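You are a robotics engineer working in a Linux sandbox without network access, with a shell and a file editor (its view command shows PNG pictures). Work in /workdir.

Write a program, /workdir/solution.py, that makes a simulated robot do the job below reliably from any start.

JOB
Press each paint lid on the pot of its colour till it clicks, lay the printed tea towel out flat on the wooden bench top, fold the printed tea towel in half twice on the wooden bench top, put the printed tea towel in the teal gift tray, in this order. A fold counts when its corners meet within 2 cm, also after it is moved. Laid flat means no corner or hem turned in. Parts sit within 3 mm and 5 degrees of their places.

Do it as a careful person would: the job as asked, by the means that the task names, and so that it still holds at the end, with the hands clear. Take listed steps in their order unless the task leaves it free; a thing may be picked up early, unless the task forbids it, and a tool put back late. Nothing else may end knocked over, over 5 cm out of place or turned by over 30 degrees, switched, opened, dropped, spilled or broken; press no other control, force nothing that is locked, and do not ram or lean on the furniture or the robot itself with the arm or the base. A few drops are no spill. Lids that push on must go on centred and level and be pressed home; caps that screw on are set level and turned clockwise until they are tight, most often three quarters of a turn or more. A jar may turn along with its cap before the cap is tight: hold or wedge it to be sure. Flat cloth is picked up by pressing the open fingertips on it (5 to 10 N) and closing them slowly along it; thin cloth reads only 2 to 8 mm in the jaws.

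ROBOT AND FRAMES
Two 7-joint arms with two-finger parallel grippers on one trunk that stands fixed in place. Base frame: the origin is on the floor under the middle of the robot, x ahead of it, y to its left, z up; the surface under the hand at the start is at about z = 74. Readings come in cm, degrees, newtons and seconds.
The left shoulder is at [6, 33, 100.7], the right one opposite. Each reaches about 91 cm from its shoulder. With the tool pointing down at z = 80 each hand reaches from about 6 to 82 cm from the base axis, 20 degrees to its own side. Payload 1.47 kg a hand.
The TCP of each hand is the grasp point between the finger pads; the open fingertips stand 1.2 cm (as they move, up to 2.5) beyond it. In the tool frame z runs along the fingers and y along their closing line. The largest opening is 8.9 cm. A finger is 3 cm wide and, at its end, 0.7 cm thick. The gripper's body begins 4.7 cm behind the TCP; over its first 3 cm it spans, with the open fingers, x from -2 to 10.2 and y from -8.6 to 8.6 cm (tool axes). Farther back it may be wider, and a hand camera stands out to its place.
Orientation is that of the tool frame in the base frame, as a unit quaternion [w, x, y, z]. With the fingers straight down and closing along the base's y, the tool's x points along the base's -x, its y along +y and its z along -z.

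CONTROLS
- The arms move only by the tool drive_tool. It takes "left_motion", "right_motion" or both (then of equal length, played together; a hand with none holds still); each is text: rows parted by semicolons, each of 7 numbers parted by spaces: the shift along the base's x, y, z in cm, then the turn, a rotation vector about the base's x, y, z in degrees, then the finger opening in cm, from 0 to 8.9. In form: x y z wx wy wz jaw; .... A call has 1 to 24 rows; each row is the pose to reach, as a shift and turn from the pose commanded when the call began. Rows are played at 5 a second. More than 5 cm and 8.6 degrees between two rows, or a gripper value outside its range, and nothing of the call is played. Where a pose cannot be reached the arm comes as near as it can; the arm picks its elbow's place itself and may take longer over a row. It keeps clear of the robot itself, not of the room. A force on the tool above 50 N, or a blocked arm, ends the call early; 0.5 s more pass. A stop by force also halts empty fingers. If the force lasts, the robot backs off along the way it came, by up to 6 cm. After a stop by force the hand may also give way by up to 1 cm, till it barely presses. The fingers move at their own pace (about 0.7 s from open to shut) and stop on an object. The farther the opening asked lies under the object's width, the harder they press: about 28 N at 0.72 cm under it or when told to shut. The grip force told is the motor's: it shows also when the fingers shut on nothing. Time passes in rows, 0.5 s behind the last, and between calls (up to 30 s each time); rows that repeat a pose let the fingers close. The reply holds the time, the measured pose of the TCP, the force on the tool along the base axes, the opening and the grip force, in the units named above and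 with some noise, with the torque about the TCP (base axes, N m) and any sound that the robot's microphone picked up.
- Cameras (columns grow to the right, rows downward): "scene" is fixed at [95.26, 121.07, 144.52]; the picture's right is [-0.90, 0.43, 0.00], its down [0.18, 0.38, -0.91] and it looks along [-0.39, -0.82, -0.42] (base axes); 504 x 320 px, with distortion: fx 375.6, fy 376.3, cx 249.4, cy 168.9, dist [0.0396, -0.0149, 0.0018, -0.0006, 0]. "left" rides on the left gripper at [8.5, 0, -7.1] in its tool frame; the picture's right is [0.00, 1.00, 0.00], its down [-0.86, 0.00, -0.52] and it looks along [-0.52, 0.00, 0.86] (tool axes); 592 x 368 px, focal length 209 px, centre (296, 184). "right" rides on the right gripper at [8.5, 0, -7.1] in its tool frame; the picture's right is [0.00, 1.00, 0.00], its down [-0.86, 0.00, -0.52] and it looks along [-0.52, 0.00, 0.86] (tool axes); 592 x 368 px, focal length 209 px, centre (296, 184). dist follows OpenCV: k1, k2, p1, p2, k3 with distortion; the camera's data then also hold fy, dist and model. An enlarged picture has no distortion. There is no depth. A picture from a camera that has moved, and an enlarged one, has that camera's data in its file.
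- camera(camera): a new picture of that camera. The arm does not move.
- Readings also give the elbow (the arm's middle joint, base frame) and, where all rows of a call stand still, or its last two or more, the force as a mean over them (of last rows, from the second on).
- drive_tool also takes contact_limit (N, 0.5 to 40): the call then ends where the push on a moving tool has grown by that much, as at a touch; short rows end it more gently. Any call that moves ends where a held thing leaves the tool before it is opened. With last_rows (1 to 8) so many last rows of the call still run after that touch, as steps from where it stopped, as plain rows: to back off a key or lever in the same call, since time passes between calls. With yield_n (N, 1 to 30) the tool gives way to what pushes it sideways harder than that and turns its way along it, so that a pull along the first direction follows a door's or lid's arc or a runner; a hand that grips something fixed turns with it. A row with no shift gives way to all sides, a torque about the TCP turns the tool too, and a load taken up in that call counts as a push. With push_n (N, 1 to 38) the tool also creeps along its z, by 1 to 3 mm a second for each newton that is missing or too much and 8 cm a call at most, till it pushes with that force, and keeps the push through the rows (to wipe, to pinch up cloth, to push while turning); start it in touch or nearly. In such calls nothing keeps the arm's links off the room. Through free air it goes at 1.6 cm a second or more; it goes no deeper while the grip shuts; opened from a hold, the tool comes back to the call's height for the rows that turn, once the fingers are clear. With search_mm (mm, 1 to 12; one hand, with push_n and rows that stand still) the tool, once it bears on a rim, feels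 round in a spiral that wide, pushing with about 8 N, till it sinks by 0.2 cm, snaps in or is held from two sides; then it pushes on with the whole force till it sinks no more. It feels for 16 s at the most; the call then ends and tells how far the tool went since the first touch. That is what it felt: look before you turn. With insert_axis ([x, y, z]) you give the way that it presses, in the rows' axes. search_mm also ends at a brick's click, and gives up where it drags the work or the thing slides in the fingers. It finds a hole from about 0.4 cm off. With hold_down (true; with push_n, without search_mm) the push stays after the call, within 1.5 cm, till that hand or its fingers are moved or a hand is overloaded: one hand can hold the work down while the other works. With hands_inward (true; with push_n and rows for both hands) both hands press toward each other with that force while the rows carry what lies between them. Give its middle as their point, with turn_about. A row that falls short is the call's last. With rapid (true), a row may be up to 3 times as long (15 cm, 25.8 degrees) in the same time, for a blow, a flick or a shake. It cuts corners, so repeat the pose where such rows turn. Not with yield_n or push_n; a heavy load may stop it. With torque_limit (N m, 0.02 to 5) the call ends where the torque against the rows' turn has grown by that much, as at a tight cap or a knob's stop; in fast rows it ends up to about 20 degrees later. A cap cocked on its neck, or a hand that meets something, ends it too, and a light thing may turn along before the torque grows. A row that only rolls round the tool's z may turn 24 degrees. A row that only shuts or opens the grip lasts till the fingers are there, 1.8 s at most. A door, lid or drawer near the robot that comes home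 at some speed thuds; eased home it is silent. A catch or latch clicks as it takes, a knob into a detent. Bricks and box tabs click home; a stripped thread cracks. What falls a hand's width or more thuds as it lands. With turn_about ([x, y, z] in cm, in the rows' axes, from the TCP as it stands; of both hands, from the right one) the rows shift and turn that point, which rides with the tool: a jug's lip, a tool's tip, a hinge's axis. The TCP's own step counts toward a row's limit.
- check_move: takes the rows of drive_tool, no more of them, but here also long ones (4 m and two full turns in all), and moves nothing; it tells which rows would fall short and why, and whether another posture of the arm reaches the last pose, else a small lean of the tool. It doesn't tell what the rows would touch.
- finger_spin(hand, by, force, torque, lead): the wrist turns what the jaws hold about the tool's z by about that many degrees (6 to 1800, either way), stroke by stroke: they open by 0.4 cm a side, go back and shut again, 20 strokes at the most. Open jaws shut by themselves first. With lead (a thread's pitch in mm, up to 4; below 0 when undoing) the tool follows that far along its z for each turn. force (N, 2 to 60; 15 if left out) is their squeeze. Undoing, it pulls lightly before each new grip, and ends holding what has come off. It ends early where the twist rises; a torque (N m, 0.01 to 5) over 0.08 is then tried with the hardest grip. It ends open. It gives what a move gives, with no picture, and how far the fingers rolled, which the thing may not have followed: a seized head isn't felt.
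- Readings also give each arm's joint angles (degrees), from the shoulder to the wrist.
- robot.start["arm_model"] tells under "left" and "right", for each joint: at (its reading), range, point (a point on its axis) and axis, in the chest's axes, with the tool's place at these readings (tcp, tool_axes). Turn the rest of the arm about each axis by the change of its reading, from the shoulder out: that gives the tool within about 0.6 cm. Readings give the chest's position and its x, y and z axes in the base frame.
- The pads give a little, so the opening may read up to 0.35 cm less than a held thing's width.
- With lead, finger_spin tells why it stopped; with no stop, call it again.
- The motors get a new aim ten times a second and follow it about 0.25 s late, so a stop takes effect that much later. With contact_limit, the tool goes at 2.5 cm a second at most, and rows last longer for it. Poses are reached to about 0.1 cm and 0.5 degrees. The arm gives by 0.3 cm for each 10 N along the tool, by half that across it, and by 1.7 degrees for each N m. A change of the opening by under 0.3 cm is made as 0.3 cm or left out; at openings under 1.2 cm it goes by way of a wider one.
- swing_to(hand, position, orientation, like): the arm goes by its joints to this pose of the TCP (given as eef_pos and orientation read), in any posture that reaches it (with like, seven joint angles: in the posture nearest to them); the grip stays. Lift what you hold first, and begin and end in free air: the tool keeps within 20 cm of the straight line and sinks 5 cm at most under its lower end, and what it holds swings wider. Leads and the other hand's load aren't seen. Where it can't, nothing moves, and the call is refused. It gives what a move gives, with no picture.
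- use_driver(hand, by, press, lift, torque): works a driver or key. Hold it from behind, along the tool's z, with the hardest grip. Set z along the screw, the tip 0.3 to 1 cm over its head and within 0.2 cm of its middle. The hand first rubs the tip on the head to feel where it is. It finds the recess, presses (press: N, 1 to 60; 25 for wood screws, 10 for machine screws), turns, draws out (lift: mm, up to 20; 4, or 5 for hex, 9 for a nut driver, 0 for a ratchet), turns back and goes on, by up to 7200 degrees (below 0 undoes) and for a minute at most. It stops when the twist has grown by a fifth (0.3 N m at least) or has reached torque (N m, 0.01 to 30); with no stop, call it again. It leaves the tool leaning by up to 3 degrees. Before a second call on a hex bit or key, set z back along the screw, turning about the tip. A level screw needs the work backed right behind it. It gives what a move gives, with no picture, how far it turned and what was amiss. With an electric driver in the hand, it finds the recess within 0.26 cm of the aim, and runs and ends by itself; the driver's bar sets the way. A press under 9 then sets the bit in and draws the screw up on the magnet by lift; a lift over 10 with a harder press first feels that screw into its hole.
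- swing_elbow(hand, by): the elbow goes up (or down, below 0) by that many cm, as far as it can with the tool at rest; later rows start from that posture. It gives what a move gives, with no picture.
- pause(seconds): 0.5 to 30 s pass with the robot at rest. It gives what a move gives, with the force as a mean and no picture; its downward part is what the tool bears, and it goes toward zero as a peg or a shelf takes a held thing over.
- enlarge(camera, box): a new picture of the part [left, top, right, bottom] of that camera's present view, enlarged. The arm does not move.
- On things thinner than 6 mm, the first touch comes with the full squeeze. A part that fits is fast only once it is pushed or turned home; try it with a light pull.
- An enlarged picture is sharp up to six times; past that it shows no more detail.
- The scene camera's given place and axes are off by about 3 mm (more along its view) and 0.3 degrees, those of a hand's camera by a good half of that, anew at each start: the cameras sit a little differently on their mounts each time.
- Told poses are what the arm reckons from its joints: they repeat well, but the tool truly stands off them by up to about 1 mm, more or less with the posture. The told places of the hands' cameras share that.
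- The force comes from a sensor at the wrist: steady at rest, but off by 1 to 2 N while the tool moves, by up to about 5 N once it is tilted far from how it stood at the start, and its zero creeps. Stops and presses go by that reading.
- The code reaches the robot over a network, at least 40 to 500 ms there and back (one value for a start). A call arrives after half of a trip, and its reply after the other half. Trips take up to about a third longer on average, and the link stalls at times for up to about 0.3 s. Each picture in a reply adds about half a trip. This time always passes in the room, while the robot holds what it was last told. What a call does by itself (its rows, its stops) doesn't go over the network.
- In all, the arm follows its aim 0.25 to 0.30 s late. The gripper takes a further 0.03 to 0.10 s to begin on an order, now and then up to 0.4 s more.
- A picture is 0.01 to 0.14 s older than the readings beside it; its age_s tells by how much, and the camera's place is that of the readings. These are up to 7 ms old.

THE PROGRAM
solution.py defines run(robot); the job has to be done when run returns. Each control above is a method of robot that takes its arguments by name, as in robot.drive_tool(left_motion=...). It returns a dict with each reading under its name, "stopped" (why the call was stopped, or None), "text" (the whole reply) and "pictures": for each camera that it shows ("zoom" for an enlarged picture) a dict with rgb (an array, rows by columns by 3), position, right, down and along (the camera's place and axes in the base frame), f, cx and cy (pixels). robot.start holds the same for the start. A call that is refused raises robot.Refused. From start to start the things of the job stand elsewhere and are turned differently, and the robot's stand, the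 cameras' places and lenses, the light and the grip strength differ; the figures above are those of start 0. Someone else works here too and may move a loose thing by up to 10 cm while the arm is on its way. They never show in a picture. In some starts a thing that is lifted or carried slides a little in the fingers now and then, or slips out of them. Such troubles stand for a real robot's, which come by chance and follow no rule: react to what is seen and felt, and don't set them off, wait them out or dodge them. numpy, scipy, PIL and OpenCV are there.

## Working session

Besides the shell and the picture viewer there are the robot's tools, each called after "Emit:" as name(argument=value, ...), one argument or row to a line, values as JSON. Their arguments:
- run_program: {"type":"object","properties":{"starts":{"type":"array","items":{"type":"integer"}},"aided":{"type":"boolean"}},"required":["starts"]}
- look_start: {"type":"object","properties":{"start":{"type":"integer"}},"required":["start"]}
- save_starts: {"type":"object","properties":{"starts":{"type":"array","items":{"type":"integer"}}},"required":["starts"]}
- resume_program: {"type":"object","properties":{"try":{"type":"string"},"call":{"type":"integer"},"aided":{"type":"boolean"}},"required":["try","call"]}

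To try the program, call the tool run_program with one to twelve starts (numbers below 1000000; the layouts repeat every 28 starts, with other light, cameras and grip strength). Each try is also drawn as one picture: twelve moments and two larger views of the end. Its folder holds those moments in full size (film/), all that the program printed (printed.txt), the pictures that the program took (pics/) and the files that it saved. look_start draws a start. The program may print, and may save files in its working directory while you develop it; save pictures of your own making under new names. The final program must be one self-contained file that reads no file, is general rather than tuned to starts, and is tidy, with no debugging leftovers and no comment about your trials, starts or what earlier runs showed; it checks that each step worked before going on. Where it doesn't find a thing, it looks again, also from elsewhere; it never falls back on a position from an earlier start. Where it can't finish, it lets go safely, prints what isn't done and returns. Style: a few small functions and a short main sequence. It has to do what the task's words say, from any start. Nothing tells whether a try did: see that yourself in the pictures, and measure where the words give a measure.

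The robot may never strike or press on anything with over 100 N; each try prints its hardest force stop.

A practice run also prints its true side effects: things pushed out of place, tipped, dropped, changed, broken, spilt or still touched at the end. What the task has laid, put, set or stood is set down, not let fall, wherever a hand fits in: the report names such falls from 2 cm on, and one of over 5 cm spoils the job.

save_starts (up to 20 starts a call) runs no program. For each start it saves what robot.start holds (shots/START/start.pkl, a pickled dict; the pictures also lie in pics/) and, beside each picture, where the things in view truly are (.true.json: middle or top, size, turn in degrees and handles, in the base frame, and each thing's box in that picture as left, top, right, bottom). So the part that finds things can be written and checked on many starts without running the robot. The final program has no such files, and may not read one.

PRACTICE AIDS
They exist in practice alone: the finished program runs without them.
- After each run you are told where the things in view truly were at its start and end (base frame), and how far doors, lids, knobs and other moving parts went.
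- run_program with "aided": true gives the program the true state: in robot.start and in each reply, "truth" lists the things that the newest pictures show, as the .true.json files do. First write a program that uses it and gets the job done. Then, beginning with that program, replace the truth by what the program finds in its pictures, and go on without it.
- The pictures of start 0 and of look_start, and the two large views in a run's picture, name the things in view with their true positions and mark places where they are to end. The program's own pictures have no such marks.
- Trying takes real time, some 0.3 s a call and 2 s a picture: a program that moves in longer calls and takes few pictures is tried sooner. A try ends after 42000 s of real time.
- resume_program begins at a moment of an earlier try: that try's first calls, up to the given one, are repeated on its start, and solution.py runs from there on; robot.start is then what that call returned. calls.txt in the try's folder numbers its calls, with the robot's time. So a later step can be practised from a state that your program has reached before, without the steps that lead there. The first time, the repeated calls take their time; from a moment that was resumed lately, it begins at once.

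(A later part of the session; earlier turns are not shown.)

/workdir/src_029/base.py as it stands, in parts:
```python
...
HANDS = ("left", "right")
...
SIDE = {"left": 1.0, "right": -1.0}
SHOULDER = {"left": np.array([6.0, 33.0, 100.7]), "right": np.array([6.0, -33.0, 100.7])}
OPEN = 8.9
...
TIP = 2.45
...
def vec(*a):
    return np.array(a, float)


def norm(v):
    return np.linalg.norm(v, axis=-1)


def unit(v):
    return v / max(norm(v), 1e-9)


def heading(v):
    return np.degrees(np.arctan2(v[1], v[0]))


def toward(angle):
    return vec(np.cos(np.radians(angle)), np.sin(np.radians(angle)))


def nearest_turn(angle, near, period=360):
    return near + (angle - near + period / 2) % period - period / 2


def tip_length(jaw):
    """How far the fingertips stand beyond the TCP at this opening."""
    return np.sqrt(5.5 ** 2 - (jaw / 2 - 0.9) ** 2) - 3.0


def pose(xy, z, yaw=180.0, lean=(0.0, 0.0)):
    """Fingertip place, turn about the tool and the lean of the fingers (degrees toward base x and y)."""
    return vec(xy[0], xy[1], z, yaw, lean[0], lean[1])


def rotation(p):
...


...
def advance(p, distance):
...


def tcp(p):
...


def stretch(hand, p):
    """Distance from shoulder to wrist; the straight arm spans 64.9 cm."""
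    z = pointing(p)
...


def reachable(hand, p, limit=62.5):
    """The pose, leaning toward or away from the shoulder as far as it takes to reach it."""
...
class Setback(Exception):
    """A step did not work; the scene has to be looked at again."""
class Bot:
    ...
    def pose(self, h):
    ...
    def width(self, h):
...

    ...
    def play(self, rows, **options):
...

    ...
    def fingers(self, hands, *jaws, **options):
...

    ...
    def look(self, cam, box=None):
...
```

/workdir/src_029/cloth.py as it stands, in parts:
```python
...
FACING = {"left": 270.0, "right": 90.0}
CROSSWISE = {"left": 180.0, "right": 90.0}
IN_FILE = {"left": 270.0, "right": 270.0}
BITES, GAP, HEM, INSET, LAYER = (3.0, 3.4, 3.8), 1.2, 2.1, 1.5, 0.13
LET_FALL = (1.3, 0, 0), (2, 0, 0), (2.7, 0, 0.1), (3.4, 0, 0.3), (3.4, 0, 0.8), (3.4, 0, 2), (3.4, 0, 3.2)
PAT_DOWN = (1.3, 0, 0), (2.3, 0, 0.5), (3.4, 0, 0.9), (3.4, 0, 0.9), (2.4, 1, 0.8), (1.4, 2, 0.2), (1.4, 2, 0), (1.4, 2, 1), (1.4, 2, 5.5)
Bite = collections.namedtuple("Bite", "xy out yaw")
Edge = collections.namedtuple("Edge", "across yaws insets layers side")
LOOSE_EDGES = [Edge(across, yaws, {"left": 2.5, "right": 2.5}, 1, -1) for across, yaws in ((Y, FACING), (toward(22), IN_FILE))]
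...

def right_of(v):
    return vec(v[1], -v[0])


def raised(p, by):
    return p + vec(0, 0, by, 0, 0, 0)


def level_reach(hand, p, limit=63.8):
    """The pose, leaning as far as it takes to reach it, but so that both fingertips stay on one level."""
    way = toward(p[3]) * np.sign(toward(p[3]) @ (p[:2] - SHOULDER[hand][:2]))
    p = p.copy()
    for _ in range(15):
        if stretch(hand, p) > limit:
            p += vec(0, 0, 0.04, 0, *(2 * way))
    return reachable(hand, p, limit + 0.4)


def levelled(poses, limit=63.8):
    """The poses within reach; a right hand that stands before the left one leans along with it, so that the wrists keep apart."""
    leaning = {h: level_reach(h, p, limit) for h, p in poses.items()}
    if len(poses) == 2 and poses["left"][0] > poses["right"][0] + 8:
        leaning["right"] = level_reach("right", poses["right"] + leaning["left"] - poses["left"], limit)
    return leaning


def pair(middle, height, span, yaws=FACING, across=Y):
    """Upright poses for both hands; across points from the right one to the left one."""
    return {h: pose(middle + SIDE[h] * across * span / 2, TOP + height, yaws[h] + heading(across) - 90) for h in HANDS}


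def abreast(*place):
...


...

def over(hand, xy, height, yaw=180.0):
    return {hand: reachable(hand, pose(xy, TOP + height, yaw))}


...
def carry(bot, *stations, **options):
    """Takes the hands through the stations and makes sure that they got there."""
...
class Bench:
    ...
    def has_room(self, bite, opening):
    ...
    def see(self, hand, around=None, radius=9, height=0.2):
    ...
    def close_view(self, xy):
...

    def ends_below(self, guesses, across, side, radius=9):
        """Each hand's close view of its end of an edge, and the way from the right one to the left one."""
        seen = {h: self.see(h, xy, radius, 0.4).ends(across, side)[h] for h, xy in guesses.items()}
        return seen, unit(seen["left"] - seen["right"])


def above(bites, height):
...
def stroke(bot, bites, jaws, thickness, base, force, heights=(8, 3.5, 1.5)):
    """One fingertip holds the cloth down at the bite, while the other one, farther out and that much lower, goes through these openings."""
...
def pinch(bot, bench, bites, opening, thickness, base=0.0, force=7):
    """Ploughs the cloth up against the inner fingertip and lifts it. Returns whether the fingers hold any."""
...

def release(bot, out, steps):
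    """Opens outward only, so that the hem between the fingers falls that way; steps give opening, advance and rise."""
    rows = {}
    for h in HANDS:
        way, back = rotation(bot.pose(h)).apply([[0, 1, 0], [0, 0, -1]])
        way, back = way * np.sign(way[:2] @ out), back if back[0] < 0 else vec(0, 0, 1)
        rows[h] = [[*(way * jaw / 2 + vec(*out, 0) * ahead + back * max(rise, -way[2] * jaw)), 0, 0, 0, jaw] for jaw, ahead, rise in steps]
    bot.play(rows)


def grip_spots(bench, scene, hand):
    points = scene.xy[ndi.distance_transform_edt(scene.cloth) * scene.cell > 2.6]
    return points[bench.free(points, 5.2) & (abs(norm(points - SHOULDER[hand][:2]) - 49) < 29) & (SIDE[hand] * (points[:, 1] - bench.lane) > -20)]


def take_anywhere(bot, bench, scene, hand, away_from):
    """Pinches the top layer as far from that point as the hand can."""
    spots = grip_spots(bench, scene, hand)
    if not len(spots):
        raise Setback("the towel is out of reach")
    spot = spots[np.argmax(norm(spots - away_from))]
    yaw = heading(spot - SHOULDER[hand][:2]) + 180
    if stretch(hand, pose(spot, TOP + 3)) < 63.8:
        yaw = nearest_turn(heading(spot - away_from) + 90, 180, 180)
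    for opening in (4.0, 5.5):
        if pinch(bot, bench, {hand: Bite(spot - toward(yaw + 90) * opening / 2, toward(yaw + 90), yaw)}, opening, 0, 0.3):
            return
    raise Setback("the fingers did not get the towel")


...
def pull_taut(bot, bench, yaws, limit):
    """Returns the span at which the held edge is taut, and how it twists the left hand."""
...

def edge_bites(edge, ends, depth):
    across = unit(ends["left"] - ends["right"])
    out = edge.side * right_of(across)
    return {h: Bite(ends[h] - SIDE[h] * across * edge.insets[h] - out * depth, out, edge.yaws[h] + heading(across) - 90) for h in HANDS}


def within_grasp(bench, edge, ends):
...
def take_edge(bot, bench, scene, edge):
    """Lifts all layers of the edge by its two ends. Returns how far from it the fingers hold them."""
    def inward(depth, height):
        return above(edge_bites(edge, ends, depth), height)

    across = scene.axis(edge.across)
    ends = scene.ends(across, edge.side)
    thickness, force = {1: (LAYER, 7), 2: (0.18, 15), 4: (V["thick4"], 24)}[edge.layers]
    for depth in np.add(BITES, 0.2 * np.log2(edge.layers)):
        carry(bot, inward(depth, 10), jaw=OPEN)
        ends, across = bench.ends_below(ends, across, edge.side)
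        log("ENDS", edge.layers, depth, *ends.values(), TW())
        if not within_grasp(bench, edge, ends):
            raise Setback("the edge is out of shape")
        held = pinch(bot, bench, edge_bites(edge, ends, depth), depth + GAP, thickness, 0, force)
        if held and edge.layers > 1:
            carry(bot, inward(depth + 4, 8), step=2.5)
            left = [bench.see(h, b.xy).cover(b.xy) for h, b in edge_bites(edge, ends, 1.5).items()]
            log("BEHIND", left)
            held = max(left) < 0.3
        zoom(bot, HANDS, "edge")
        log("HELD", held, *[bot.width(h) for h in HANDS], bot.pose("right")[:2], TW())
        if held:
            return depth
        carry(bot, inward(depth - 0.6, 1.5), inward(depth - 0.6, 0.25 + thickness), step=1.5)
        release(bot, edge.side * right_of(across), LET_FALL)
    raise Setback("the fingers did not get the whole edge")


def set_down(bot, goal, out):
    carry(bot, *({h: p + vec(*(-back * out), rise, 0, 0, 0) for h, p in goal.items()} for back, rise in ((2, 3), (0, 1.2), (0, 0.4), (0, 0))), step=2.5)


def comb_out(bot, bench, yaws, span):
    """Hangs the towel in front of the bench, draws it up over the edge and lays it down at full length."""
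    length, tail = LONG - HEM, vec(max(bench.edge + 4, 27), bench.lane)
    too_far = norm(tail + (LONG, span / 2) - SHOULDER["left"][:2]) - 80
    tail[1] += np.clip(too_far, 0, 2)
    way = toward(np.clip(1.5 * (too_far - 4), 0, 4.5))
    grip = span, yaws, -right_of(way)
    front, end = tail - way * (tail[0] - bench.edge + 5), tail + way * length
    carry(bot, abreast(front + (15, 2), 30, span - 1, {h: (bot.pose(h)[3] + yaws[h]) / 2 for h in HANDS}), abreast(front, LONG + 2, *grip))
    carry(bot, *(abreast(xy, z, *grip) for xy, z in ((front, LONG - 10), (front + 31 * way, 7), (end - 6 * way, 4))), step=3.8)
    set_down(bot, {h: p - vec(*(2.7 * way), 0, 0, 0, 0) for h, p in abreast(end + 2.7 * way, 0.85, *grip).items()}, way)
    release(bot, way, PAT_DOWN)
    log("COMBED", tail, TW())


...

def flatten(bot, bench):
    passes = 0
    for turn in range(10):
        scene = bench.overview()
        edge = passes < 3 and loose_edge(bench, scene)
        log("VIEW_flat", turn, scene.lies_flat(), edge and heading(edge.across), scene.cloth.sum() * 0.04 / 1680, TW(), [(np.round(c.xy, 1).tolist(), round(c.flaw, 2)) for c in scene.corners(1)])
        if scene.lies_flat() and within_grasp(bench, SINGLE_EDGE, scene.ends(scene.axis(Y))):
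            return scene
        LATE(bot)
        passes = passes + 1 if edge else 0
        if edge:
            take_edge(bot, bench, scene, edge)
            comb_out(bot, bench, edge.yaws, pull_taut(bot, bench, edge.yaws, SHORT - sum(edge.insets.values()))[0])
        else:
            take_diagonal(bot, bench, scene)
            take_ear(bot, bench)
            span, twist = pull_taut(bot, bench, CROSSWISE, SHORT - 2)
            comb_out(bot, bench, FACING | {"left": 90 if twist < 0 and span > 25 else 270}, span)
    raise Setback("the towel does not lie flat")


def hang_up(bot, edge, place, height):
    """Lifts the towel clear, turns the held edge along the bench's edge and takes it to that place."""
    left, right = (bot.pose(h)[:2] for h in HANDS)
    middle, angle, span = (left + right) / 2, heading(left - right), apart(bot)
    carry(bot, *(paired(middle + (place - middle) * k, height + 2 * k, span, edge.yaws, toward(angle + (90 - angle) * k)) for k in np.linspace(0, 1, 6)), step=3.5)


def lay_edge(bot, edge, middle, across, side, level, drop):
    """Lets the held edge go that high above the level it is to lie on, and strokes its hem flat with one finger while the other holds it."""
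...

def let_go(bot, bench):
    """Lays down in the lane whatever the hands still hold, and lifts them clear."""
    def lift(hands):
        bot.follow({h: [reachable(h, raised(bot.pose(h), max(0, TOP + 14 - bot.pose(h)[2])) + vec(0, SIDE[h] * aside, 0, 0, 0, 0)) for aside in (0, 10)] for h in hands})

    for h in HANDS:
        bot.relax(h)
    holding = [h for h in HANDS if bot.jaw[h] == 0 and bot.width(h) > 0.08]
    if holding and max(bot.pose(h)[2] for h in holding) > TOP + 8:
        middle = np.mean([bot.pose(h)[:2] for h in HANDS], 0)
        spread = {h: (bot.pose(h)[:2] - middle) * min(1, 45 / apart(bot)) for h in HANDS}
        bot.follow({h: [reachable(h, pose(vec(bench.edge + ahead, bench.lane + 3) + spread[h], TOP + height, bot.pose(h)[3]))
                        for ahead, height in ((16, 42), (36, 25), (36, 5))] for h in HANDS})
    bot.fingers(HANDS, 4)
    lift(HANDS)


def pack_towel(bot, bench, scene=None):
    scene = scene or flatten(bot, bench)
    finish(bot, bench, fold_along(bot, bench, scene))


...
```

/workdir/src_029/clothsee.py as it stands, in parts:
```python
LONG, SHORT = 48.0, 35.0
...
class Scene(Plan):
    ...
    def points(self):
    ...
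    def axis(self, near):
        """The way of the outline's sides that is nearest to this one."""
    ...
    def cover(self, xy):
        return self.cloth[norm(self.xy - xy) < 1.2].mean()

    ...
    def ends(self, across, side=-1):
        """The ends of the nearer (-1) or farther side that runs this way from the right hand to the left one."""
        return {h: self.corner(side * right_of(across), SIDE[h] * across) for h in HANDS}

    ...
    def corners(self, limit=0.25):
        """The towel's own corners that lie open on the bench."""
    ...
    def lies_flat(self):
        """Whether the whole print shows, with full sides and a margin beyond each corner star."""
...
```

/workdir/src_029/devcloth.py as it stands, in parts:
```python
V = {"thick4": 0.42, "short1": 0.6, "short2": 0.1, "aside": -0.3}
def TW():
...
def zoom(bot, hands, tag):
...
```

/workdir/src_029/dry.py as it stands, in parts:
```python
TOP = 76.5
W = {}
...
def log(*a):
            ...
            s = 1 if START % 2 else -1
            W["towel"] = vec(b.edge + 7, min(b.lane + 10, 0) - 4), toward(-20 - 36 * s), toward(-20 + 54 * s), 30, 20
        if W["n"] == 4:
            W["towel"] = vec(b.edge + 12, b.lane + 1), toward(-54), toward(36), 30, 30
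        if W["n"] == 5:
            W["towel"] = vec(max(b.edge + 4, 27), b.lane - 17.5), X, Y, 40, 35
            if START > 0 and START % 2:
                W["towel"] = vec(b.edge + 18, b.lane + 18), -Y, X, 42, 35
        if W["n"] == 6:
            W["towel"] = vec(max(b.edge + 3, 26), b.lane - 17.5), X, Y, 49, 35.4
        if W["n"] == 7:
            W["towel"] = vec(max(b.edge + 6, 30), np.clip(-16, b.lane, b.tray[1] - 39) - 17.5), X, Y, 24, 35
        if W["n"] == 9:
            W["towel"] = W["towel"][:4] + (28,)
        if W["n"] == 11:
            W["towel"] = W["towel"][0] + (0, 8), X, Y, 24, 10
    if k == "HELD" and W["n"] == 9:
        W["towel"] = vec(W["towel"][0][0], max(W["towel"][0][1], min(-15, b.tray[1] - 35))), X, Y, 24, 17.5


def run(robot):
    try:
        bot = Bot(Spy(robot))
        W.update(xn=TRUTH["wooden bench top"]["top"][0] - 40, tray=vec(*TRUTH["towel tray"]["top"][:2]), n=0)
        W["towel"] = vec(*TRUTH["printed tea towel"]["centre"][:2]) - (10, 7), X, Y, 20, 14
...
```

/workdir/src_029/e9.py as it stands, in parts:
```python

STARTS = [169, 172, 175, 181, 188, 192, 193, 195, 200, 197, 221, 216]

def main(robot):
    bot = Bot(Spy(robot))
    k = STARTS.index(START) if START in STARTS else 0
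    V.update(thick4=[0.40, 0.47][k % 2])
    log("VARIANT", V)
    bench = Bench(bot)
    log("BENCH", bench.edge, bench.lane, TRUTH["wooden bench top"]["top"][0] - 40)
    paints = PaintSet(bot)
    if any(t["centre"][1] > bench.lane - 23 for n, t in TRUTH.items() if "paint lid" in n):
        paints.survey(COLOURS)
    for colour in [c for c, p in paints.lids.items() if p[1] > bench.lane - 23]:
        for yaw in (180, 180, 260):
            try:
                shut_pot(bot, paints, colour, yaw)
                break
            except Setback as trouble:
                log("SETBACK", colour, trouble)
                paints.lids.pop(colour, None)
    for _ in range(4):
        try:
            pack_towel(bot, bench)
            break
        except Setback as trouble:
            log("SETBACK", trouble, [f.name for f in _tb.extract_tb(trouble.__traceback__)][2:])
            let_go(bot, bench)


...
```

```bash
cd /workdir && cat > tmp/ed.py <<'E'
import re
p='/workdir/src/cloth.py'; s=open(p).read()
def sub(a,b):
    global s
    assert s.count(a)==1,(s.count(a),a); s=s.replace(a,b)
def block(a,b,new):
    global s
    i=s.index(a); j=s.index(b,i) if b else len(s); s=s[:i]+new+s[j:]
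block('Edge = collections','def right_of','''Edge = collections.namedtuple("Edge", "way side layers left right")
Grip = collections.namedtuple("Grip", "yaw inset depth skew scoops", defaults=(3.0, 0, False))
LOOSE_EDGES = [Edge(way, -1, 1, Grip(270, inset), Grip(yaw, 2.5)) for way, yaw in ((90, 90), (22, 270)) for inset in (2.5, 4.5)]
SINGLE_EDGE = Edge(90, -1, 1, Grip(270, INSET), Grip(90, INSET))
DOUBLE_EDGE = Edge(0, -1, 2, Grip(270, 0, 1.4, 45, True), Grip(270, 2.8, 3.2))
FOURFOLD_EDGE = Edge(180, -1, 4, Grip(90, 1.0, 4.0, 30), Grip(90, 0, 1.5, 45, True))


''')
sub('IN_FILE = {"left": 270.0, "right": 270.0}\n','')
sub('''    if len(poses) == 2 and poses["left"][0] > poses["right"][0] + 8:''','''    if len(poses) == 2 and poses["left"][0] > poses["right"][0] + 8:''')
sub('''    for _ in range(15):
        if stretch(hand, p) > limit:
            p += vec(0, 0, 0.04, 0, *(2 * way))''','''    for _ in range(15):
        if stretch(hand, p) > limit and way @ unit(p[:2] - SHOULDER[hand][:2]) > 0.3:
            p += vec(0, 0, 0.04, 0, *(2 * way))''')
block('def pair(','def over(','''def abreast(middle, height, span, yaws=FACING, across=Y):
    """Poses for both hands; across points from the right one to the left one."""
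    return {h: reachable(h, pose(middle + SIDE[h] * across * span / 2, TOP + height, yaws[h] + heading(across) - 90)) for h in HANDS}


''')
sub('''    def ends_below(self, guesses, across, side, radius=9):
        """Each hand's close view of its end of an edge, and the way from the right one to the left one."""
        seen = {h: self.see(h, xy, radius, 0.4).ends(across, side)[h] for h, xy in guesses.items()}
        return seen, unit(seen["left"] - seen["right"])
''','''    def ends_below(self, guesses, side, height, radius=9):
        """Each hand's close view of its end of an edge."""
        return np.array([self.see(h, guesses[i], radius, height).ends(way_of(guesses), side)[i] for i, h in enumerate(HANDS)])
''')
sub('def raised(p, by):','''def way_of(ends):
    """The way from an edge's right end, which is given last, to its left one."""
    return unit(ends[0] - ends[1])


def raised(p, by):''')
block('def release(','def grip_spots','''def scoop(bot, hand, bite, tilt=30):
    """Slides the outer finger under a corner that curls up, and closes the inner one on it."""
    def at(jaw, back, height):
        inward, up = toward(tilt) * jaw / 2
        return reachable(hand, advance(pose(bite.xy + bite.out * (back - inward), TOP + height + up, bite.yaw, -bite.out * tilt), TIP - tip_length(jaw)), 64)

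    while tilt > 10 and norm(at(5, 2.7, 3)[4:] + bite.out * tilt) > 0:
        tilt -= 2
    low = 0.07 + 0.7 * toward(tilt)[1]
    carry(bot, {hand: at(5, 2.7, 3)}, {hand: at(5, 2.7, 1)}, jaw=5)
    carry(bot, {hand: at(5, 2.7, low)}, {hand: at(5, 0, low)}, step=0.7)
    zoom(bot, [hand], "under")
    bot.play({hand: [[*(tcp(at(jaw, 0, low + 0.2 - jaw / 25)) - tcp(at(5, 0, low))), 0, 0, 0, jaw] for jaw in (*np.arange(5, 1.3, -0.5), 0.7, 0)]})
    zoom(bot, [hand], "scooped")


def release(bot, outs, steps):
    """Opens outward only, so that the hem between the fingers falls that way; steps give opening, advance and rise."""
    rows = {}
    for h, out in outs.items():
        way, back = rotation(bot.pose(h)).apply([[0, 1, 0], [0, 0, -1]])
        way, back = way * np.sign(way[:2] @ out), back if back[0] < 0 else vec(0, 0, 1)
        rows[h] = [[*(way * jaw / 2 + vec(*out, 0) * ahead + back * max(rise, -way[2] * jaw)), 0, 0, 0, jaw] for jaw, ahead, rise in steps]
    bot.play(rows)


''')
sub('''    for opening in (4.0, 5.5):
        if pinch(bot, bench, {hand: Bite(spot - toward(yaw + 90) * opening / 2, toward(yaw + 90), yaw)}, opening, 0, 0.3):''','''    out = toward(nearest_turn(yaw + 90, heading(spot - scene.points().mean(0)), 180))
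    for opening, *touch in ((4.0, 0, 0.3, 7), (6.0, 0.25, 0, 12)):
        if pinch(bot, bench, {hand: Bite(spot - out * opening / 2, out, yaw)}, opening, *touch):''')
block('def edge_bites(','def set_down','''class Hold:
    """The way both hands hold an edge of the towel, and where they have to be for any other place of it."""

    def __init__(self, edge, ends, deeper=0.0):
        self.edge, self.ends, self.deeper = edge, ends, deeper
        self.length = norm(ends[0] - ends[1])
        self.bites = self.bites_for(ends.mean(0), way_of(ends), edge.side)

    def bites_for(self, middle, across, side):
        """Side is 1 or -1 for an edge that lies facing to the right or left of its way, and 0 for one that the towel hangs from."""
        bites, turn = {}, nearest_turn(heading(across), self.edge.way) - 90
        for h, grip in zip(HANDS, self.edge[-2:]):
            out = toward(grip.skew) @ (side * right_of(across), SIDE[h] * across)
            xy = middle + SIDE[h] * across * (self.length / 2 - grip.inset) - out * (grip.depth + self.deeper)
            bites[h] = Bite(xy, out, grip.yaw + turn + side * SIDE[h] * grip.skew)
        return bites

    def poses(self, middle, across, side, height):
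        return {h: reachable(h, pose(bite.xy, TOP + height, bite.yaw), 63.2) for h, bite in self.bites_for(middle, across, side).items()}

    def lifted(self, back, height, flat=1):
        across = way_of(self.ends)
        return self.poses(self.ends.mean(0) - self.edge.side * right_of(across) * back, across, self.edge.side * flat, height)

    def possible(self, bench):
        return (way_of(self.ends) @ toward(self.edge.way) > 0.85 and 16.5 < norm(self.bites["left"].xy - self.bites["right"].xy) < SHORT
                and all(bench.has_room(bite, BITES[0] + GAP) and 22.5 < norm(bite.xy - SHOULDER[h][:2]) < 77 for h, bite in self.bites.items()))


def close_on(bot, bench, hold):
    """Returns whether all layers came up with the fingers."""
    thickness, force = {1: (LAYER, 7), 2: (0.22, 12), 4: (0.45, 10)}[hold.edge.layers]
    ploughing = {h: grip.depth + hold.deeper for h, grip in zip(HANDS, hold.edge[-2:]) if not grip.scoops}
    for h in set(HANDS) - set(ploughing):
        scoop(bot, h, hold.bites[h])
    stroke(bot, {h: hold.bites[h] for h in ploughing}, (*np.arange(max(ploughing.values()) + GAP, 1.3, -0.5), 0), thickness, 0, force)
    if hold.edge.layers == 1:
        carry(bot, above(hold.bites, 2.8), step=1.5)
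        return min(map(bot.width, HANDS)) > 0.15
    carry(bot, hold.lifted(0, 2.5), hold.lifted(7, 6.5, 0.3), step=2)
    spots = hold.ends - hold.edge.side * right_of(way_of(hold.ends)) * 1.5
    left = [bench.see(h, spots[i], 12).cover(np.linspace(spots[i], spots.mean(0))) for i, h in enumerate(HANDS)]
    log("BEHIND", np.array(left))
    return min(map(bot.width, HANDS)) > 0.15 and max(left) < 0.25


def take_edge(bot, bench, scene, edge):
    """Lifts all layers of the edge by its two ends."""
    hold = Hold(edge, scene.ends(scene.axis(toward(edge.way)), edge.side))
    for deeper in (0, 0.4, 0.8):
        carry(bot, above(hold.bites, 10), jaw=OPEN)
        hold = Hold(edge, bench.ends_below(hold.ends, edge.side, 0.4 if edge.layers == 1 else 1.1), deeper)
        log("ENDS", edge.layers, deeper, *hold.ends, TW())
        if not hold.possible(bench):
            raise Setback("the edge is out of shape")
        held = close_on(bot, bench, hold)
        zoom(bot, HANDS, "edge")
        log("HELD", held, *[bot.width(h) for h in HANDS], *[bot.pose(h)[:3] for h in HANDS], TW())
        if held:
            return hold
        carry(bot, hold.lifted(-0.3, 2), hold.lifted(-0.5, 0.3 + 0.1 * edge.layers), step=1.5)
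        release(bot, {h: bite.out for h, bite in hold.bites.items()}, LET_FALL)
    raise Setback("the fingers did not get the whole edge")


''')
sub('release(bot, way, PAT_DOWN)','release(bot, dict.fromkeys(HANDS, way), PAT_DOWN)')
block('        across = scene.axis(edge.across)\n        ends = scene.ends(across)','def flatten','''        across = scene.axis(toward(edge.way))
        ends = scene.ends(across)
        known = any(norm(c.xy - end) < 3 and abs(c.short @ across) > 0.8 for c in scene.corners(0.6) for end in ends)
        if known and Hold(edge, ends).possible(bench):
            return edge


''')
sub('edge and heading(edge.across)','edge and edge.way')
sub('if scene.lies_flat() and within_grasp(bench, SINGLE_EDGE, scene.ends(scene.axis(Y))):','if passes and scene.lies_flat() and Hold(SINGLE_EDGE, scene.ends(scene.axis(Y))).possible(bench):')
sub('''            comb_out(bot, bench, edge.yaws, pull_taut(bot, bench, edge.yaws, SHORT - sum(edge.insets.values()))[0])''','''            yaws = {"left": edge.left.yaw, "right": edge.right.yaw}
            comb_out(bot, bench, yaws, pull_taut(bot, bench, yaws, SHORT - edge.left.inset - edge.right.inset)[0])''')
block('def hang_up(','def let_go','''def lay_edge(bot, hold, middle, across, side, height, steps):
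    bites = hold.bites_for(middle, across, side)
    set_down(bot, hold.poses(middle, across, side, height), side * right_of(across))
    zoom(bot, HANDS, "down")
    log("DOWN", *[bot.pose(h)[:3] for h in HANDS], TW())
    release(bot, {h: bite.out for h, bite in bites.items()}, steps)
    zoom(bot, HANDS, "loose")
    log("LOOSE", TW())
    if hold.edge.layers > 1:
        stroke(bot, {h: b._replace(xy=b.xy - 2.8 * b.out) for h, b in bites.items()}, np.arange(1.3, 6, 0.5), -0.12, height - 0.35, 7, (4, 1.5))
    carry(bot, hold.poses(middle, across, side, 5), hold.poses(middle, across, side, 10))
    bot.look("left"); bot.look("right")
    log("LAID", TW())


def turn_over(bot, bench, scene, edge, limit, arc, level):
    """Lifts the edge toward the opposite one, which is first drawn in to that limit. Returns the hold and the ends of the lower half."""
    ends = scene.ends(scene.axis(toward(edge.way)), -edge.side)
    across, out = way_of(ends), right_of(toward(edge.way))
    hold = take_edge(bot, bench, scene, edge)
    ends = ends - out * max(0, ends.mean(0) @ out - limit)
    carry(bot, *(hold.poses(ends.mean(0) - right_of(across) * back, across, side, height) for back, height, side in arc), step=2.8)
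    ends = bench.ends_below(ends, 1, level, 7.5)
    log("TAILS", *ends, norm(ends[0] - ends[1]) - hold.length, TW())
    if abs(norm(ends[0] - ends[1]) - hold.length) > 3:
        raise Setback("the lower half is out of shape")
    return hold, ends


def fold_along(bot, bench, scene):
    """Turns the near half over onto the far one."""
    hold, ends = turn_over(bot, bench, scene, SINGLE_EDGE, max(bench.edge + 28, 55), ((29, 26, 0), (22, 20.5, 0), (14, 13, 0)), 0.4)
    across = way_of(ends)
    middle = ends.mean(0) + right_of(across) * V["short1"] + across * V["aside"]
    carry(bot, hold.poses(middle - right_of(across) * 6, across, 1, 7), step=2.8)
    lay_edge(bot, hold, middle, across, 1, 0.95, PAT_DOWN)
    return bench.close_view(middle - X * LONG / 4)


def fold_across(bot, bench, scene):
    """Turns the left half over onto the right one."""
    arc = (25, 13, 0), (16, 12, 0), (10, 9, 0.4), (6, 7, 0.7)
    hold, ends = turn_over(bot, bench, scene, V["double"], max(15, 35 - bench.tray[1]), arc, 1.1)
    across = way_of(ends)
    middle = ends[0] - across * hold.length / 2 + right_of(across) * V["short2"]
    lay_edge(bot, hold, middle, across, 1, 0.88, LET_FALL)
    return bench.close_view(middle + Y * SHORT / 4)


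def put_in_tray(bot, bench, scene):
    """Lifts the folded towel by its open side, so that the corners are held together, and lays it in with its fold first."""
    hold, across = take_edge(bot, bench, scene, V["fourfold"]), bench.tray_way
    start, angle, ahead = hold.ends.mean(0) + 9 * Y, heading(way_of(hold.ends)) % 360, right_of(across)
    carry(bot, *(hold.poses(start + (bench.tray + 9 * ahead - start) * k, toward(angle + (90 - angle) * k), 0, 20 + 2 * k) for k in np.linspace(0, 1, 6)), step=3.5)
    bot.look("scene"); bot.look("left"); bot.look("right"); log("HUNG", TW())
    carry(bot, *(hold.poses(bench.tray + ahead * x, across, side, height) for x, height, side in ((9, 15.5, 0), (7, 12.5, 0), (0, 8, -0.4))), step=2)
    lay_edge(bot, hold, bench.tray - 8.3 * ahead, across, -1, 1.3, LET_FALL)


''')
sub('''def pack_towel(''','''V.update(double=DOUBLE_EDGE, fourfold=FOURFOLD_EDGE)


def pack_towel(''')
open(p,'w').write(s)
p='/workdir/src/clothsee.py'; s=open(p).read()
sub('''        """The ends of the nearer (-1) or farther side that runs this way from the right hand to the left one."""
        return {h: self.corner(side * right_of(across), SIDE[h] * across) for h in HANDS}''','''        """The left and right end of the side that runs this way and faces to its left (-1) or right (1)."""
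        return np.array([self.corner(side * right_of(across), SIDE[h] * across) for h in HANDS])''')
sub('return self.cloth[norm(self.xy - xy) < 1.2].mean()','return self.at(self.cloth, xy).mean()')
open(p,'w').write(s)
p='/workdir/src/devcloth.py'; s=open(p).read()
block('V = {','\n\n\ndef TW','V = {"short1": 0.35, "short2": -0.6, "aside": 0}')
open(p,'w').write(s)
p='/workdir/src/e9.py'; s=open(p).read()
block('STARTS =','\ndef main','STARTS = [225, 228, 231, 237, 244, 248, 249, 251, 272, 279, 256, 276]\n')
block('    V.update(thick4','    log("VARIANT"','''    corner = [Grip(270, 1.5, 3.2), Grip(270, 0, 3.0, 45), Grip(270, 0, 1.4, 45, True), Grip(270, -0.9, 2.2, 70, True)][k % 4]
    if k % 4 == 3:
        corner = Grip(270, -1.9, 3.4, 70, True)
    V.update(double=DOUBLE_EDGE._replace(left=corner), short2=[0.1, -0.2, -0.6, -0.3][k % 4])
    if k % 4 < 2:
        V.update(fourfold=FOURFOLD_EDGE._replace(right=corner._replace(yaw=90)))
''')
open(p,'w').write(s)
p='/workdir/src/dry.py'; s=open(p).read()
block('        if W["n"] == 6:','def run','''        if W["n"] == 6:
            W["towel"] = vec(max(b.edge + 3, 26), b.lane - 17.5), X, Y, 49, 35.4
    if k == "ENDS" and W["n"] >= 6:
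        W["m"] = W.get("m", 0) + 1
        x = max(b.edge + 28, 55) - 24.3
        if W["m"] == 1:
            W["towel"] = vec(x, b.lane - 17.5), X, Y, 24.3, 35
        if W["m"] == 2:
            W["towel"] = W["towel"][:4] + (28,)
        if W["m"] == 3:
            W["towel"] = W["towel"][0] + (0, 8), X, Y, 24.3, 10
    if k == "HELD" and W.get("m") == 2:
        W["towel"] = vec(W["towel"][0][0], max(W["towel"][0][1], min(-15, b.tray[1] - 35))), X, Y, 24.3, 17.5


''')
open(p,'w').write(s)
E
python tmp/ed.py && tools/mk.sh dry && for k in 0 7 13 18 23 2; do echo "-- $k"; python tmp/t7.py $k | grep -E "WARN|DONE|Error|Setback|File" | head -12; done
```

```text
-- 0
DONE
-- 7
STRETCHWARN left 64.78 [ 55.3 -23.3  80.7 225.    3.9  -4.5]
DONE
-- 13
DONE
-- 18
DONE
-- 23
STRETCHWARN left 65.16 [ 60.5 -14.6  80.6 225.   -0.    0. ]
DONE
-- 2
DONE
```

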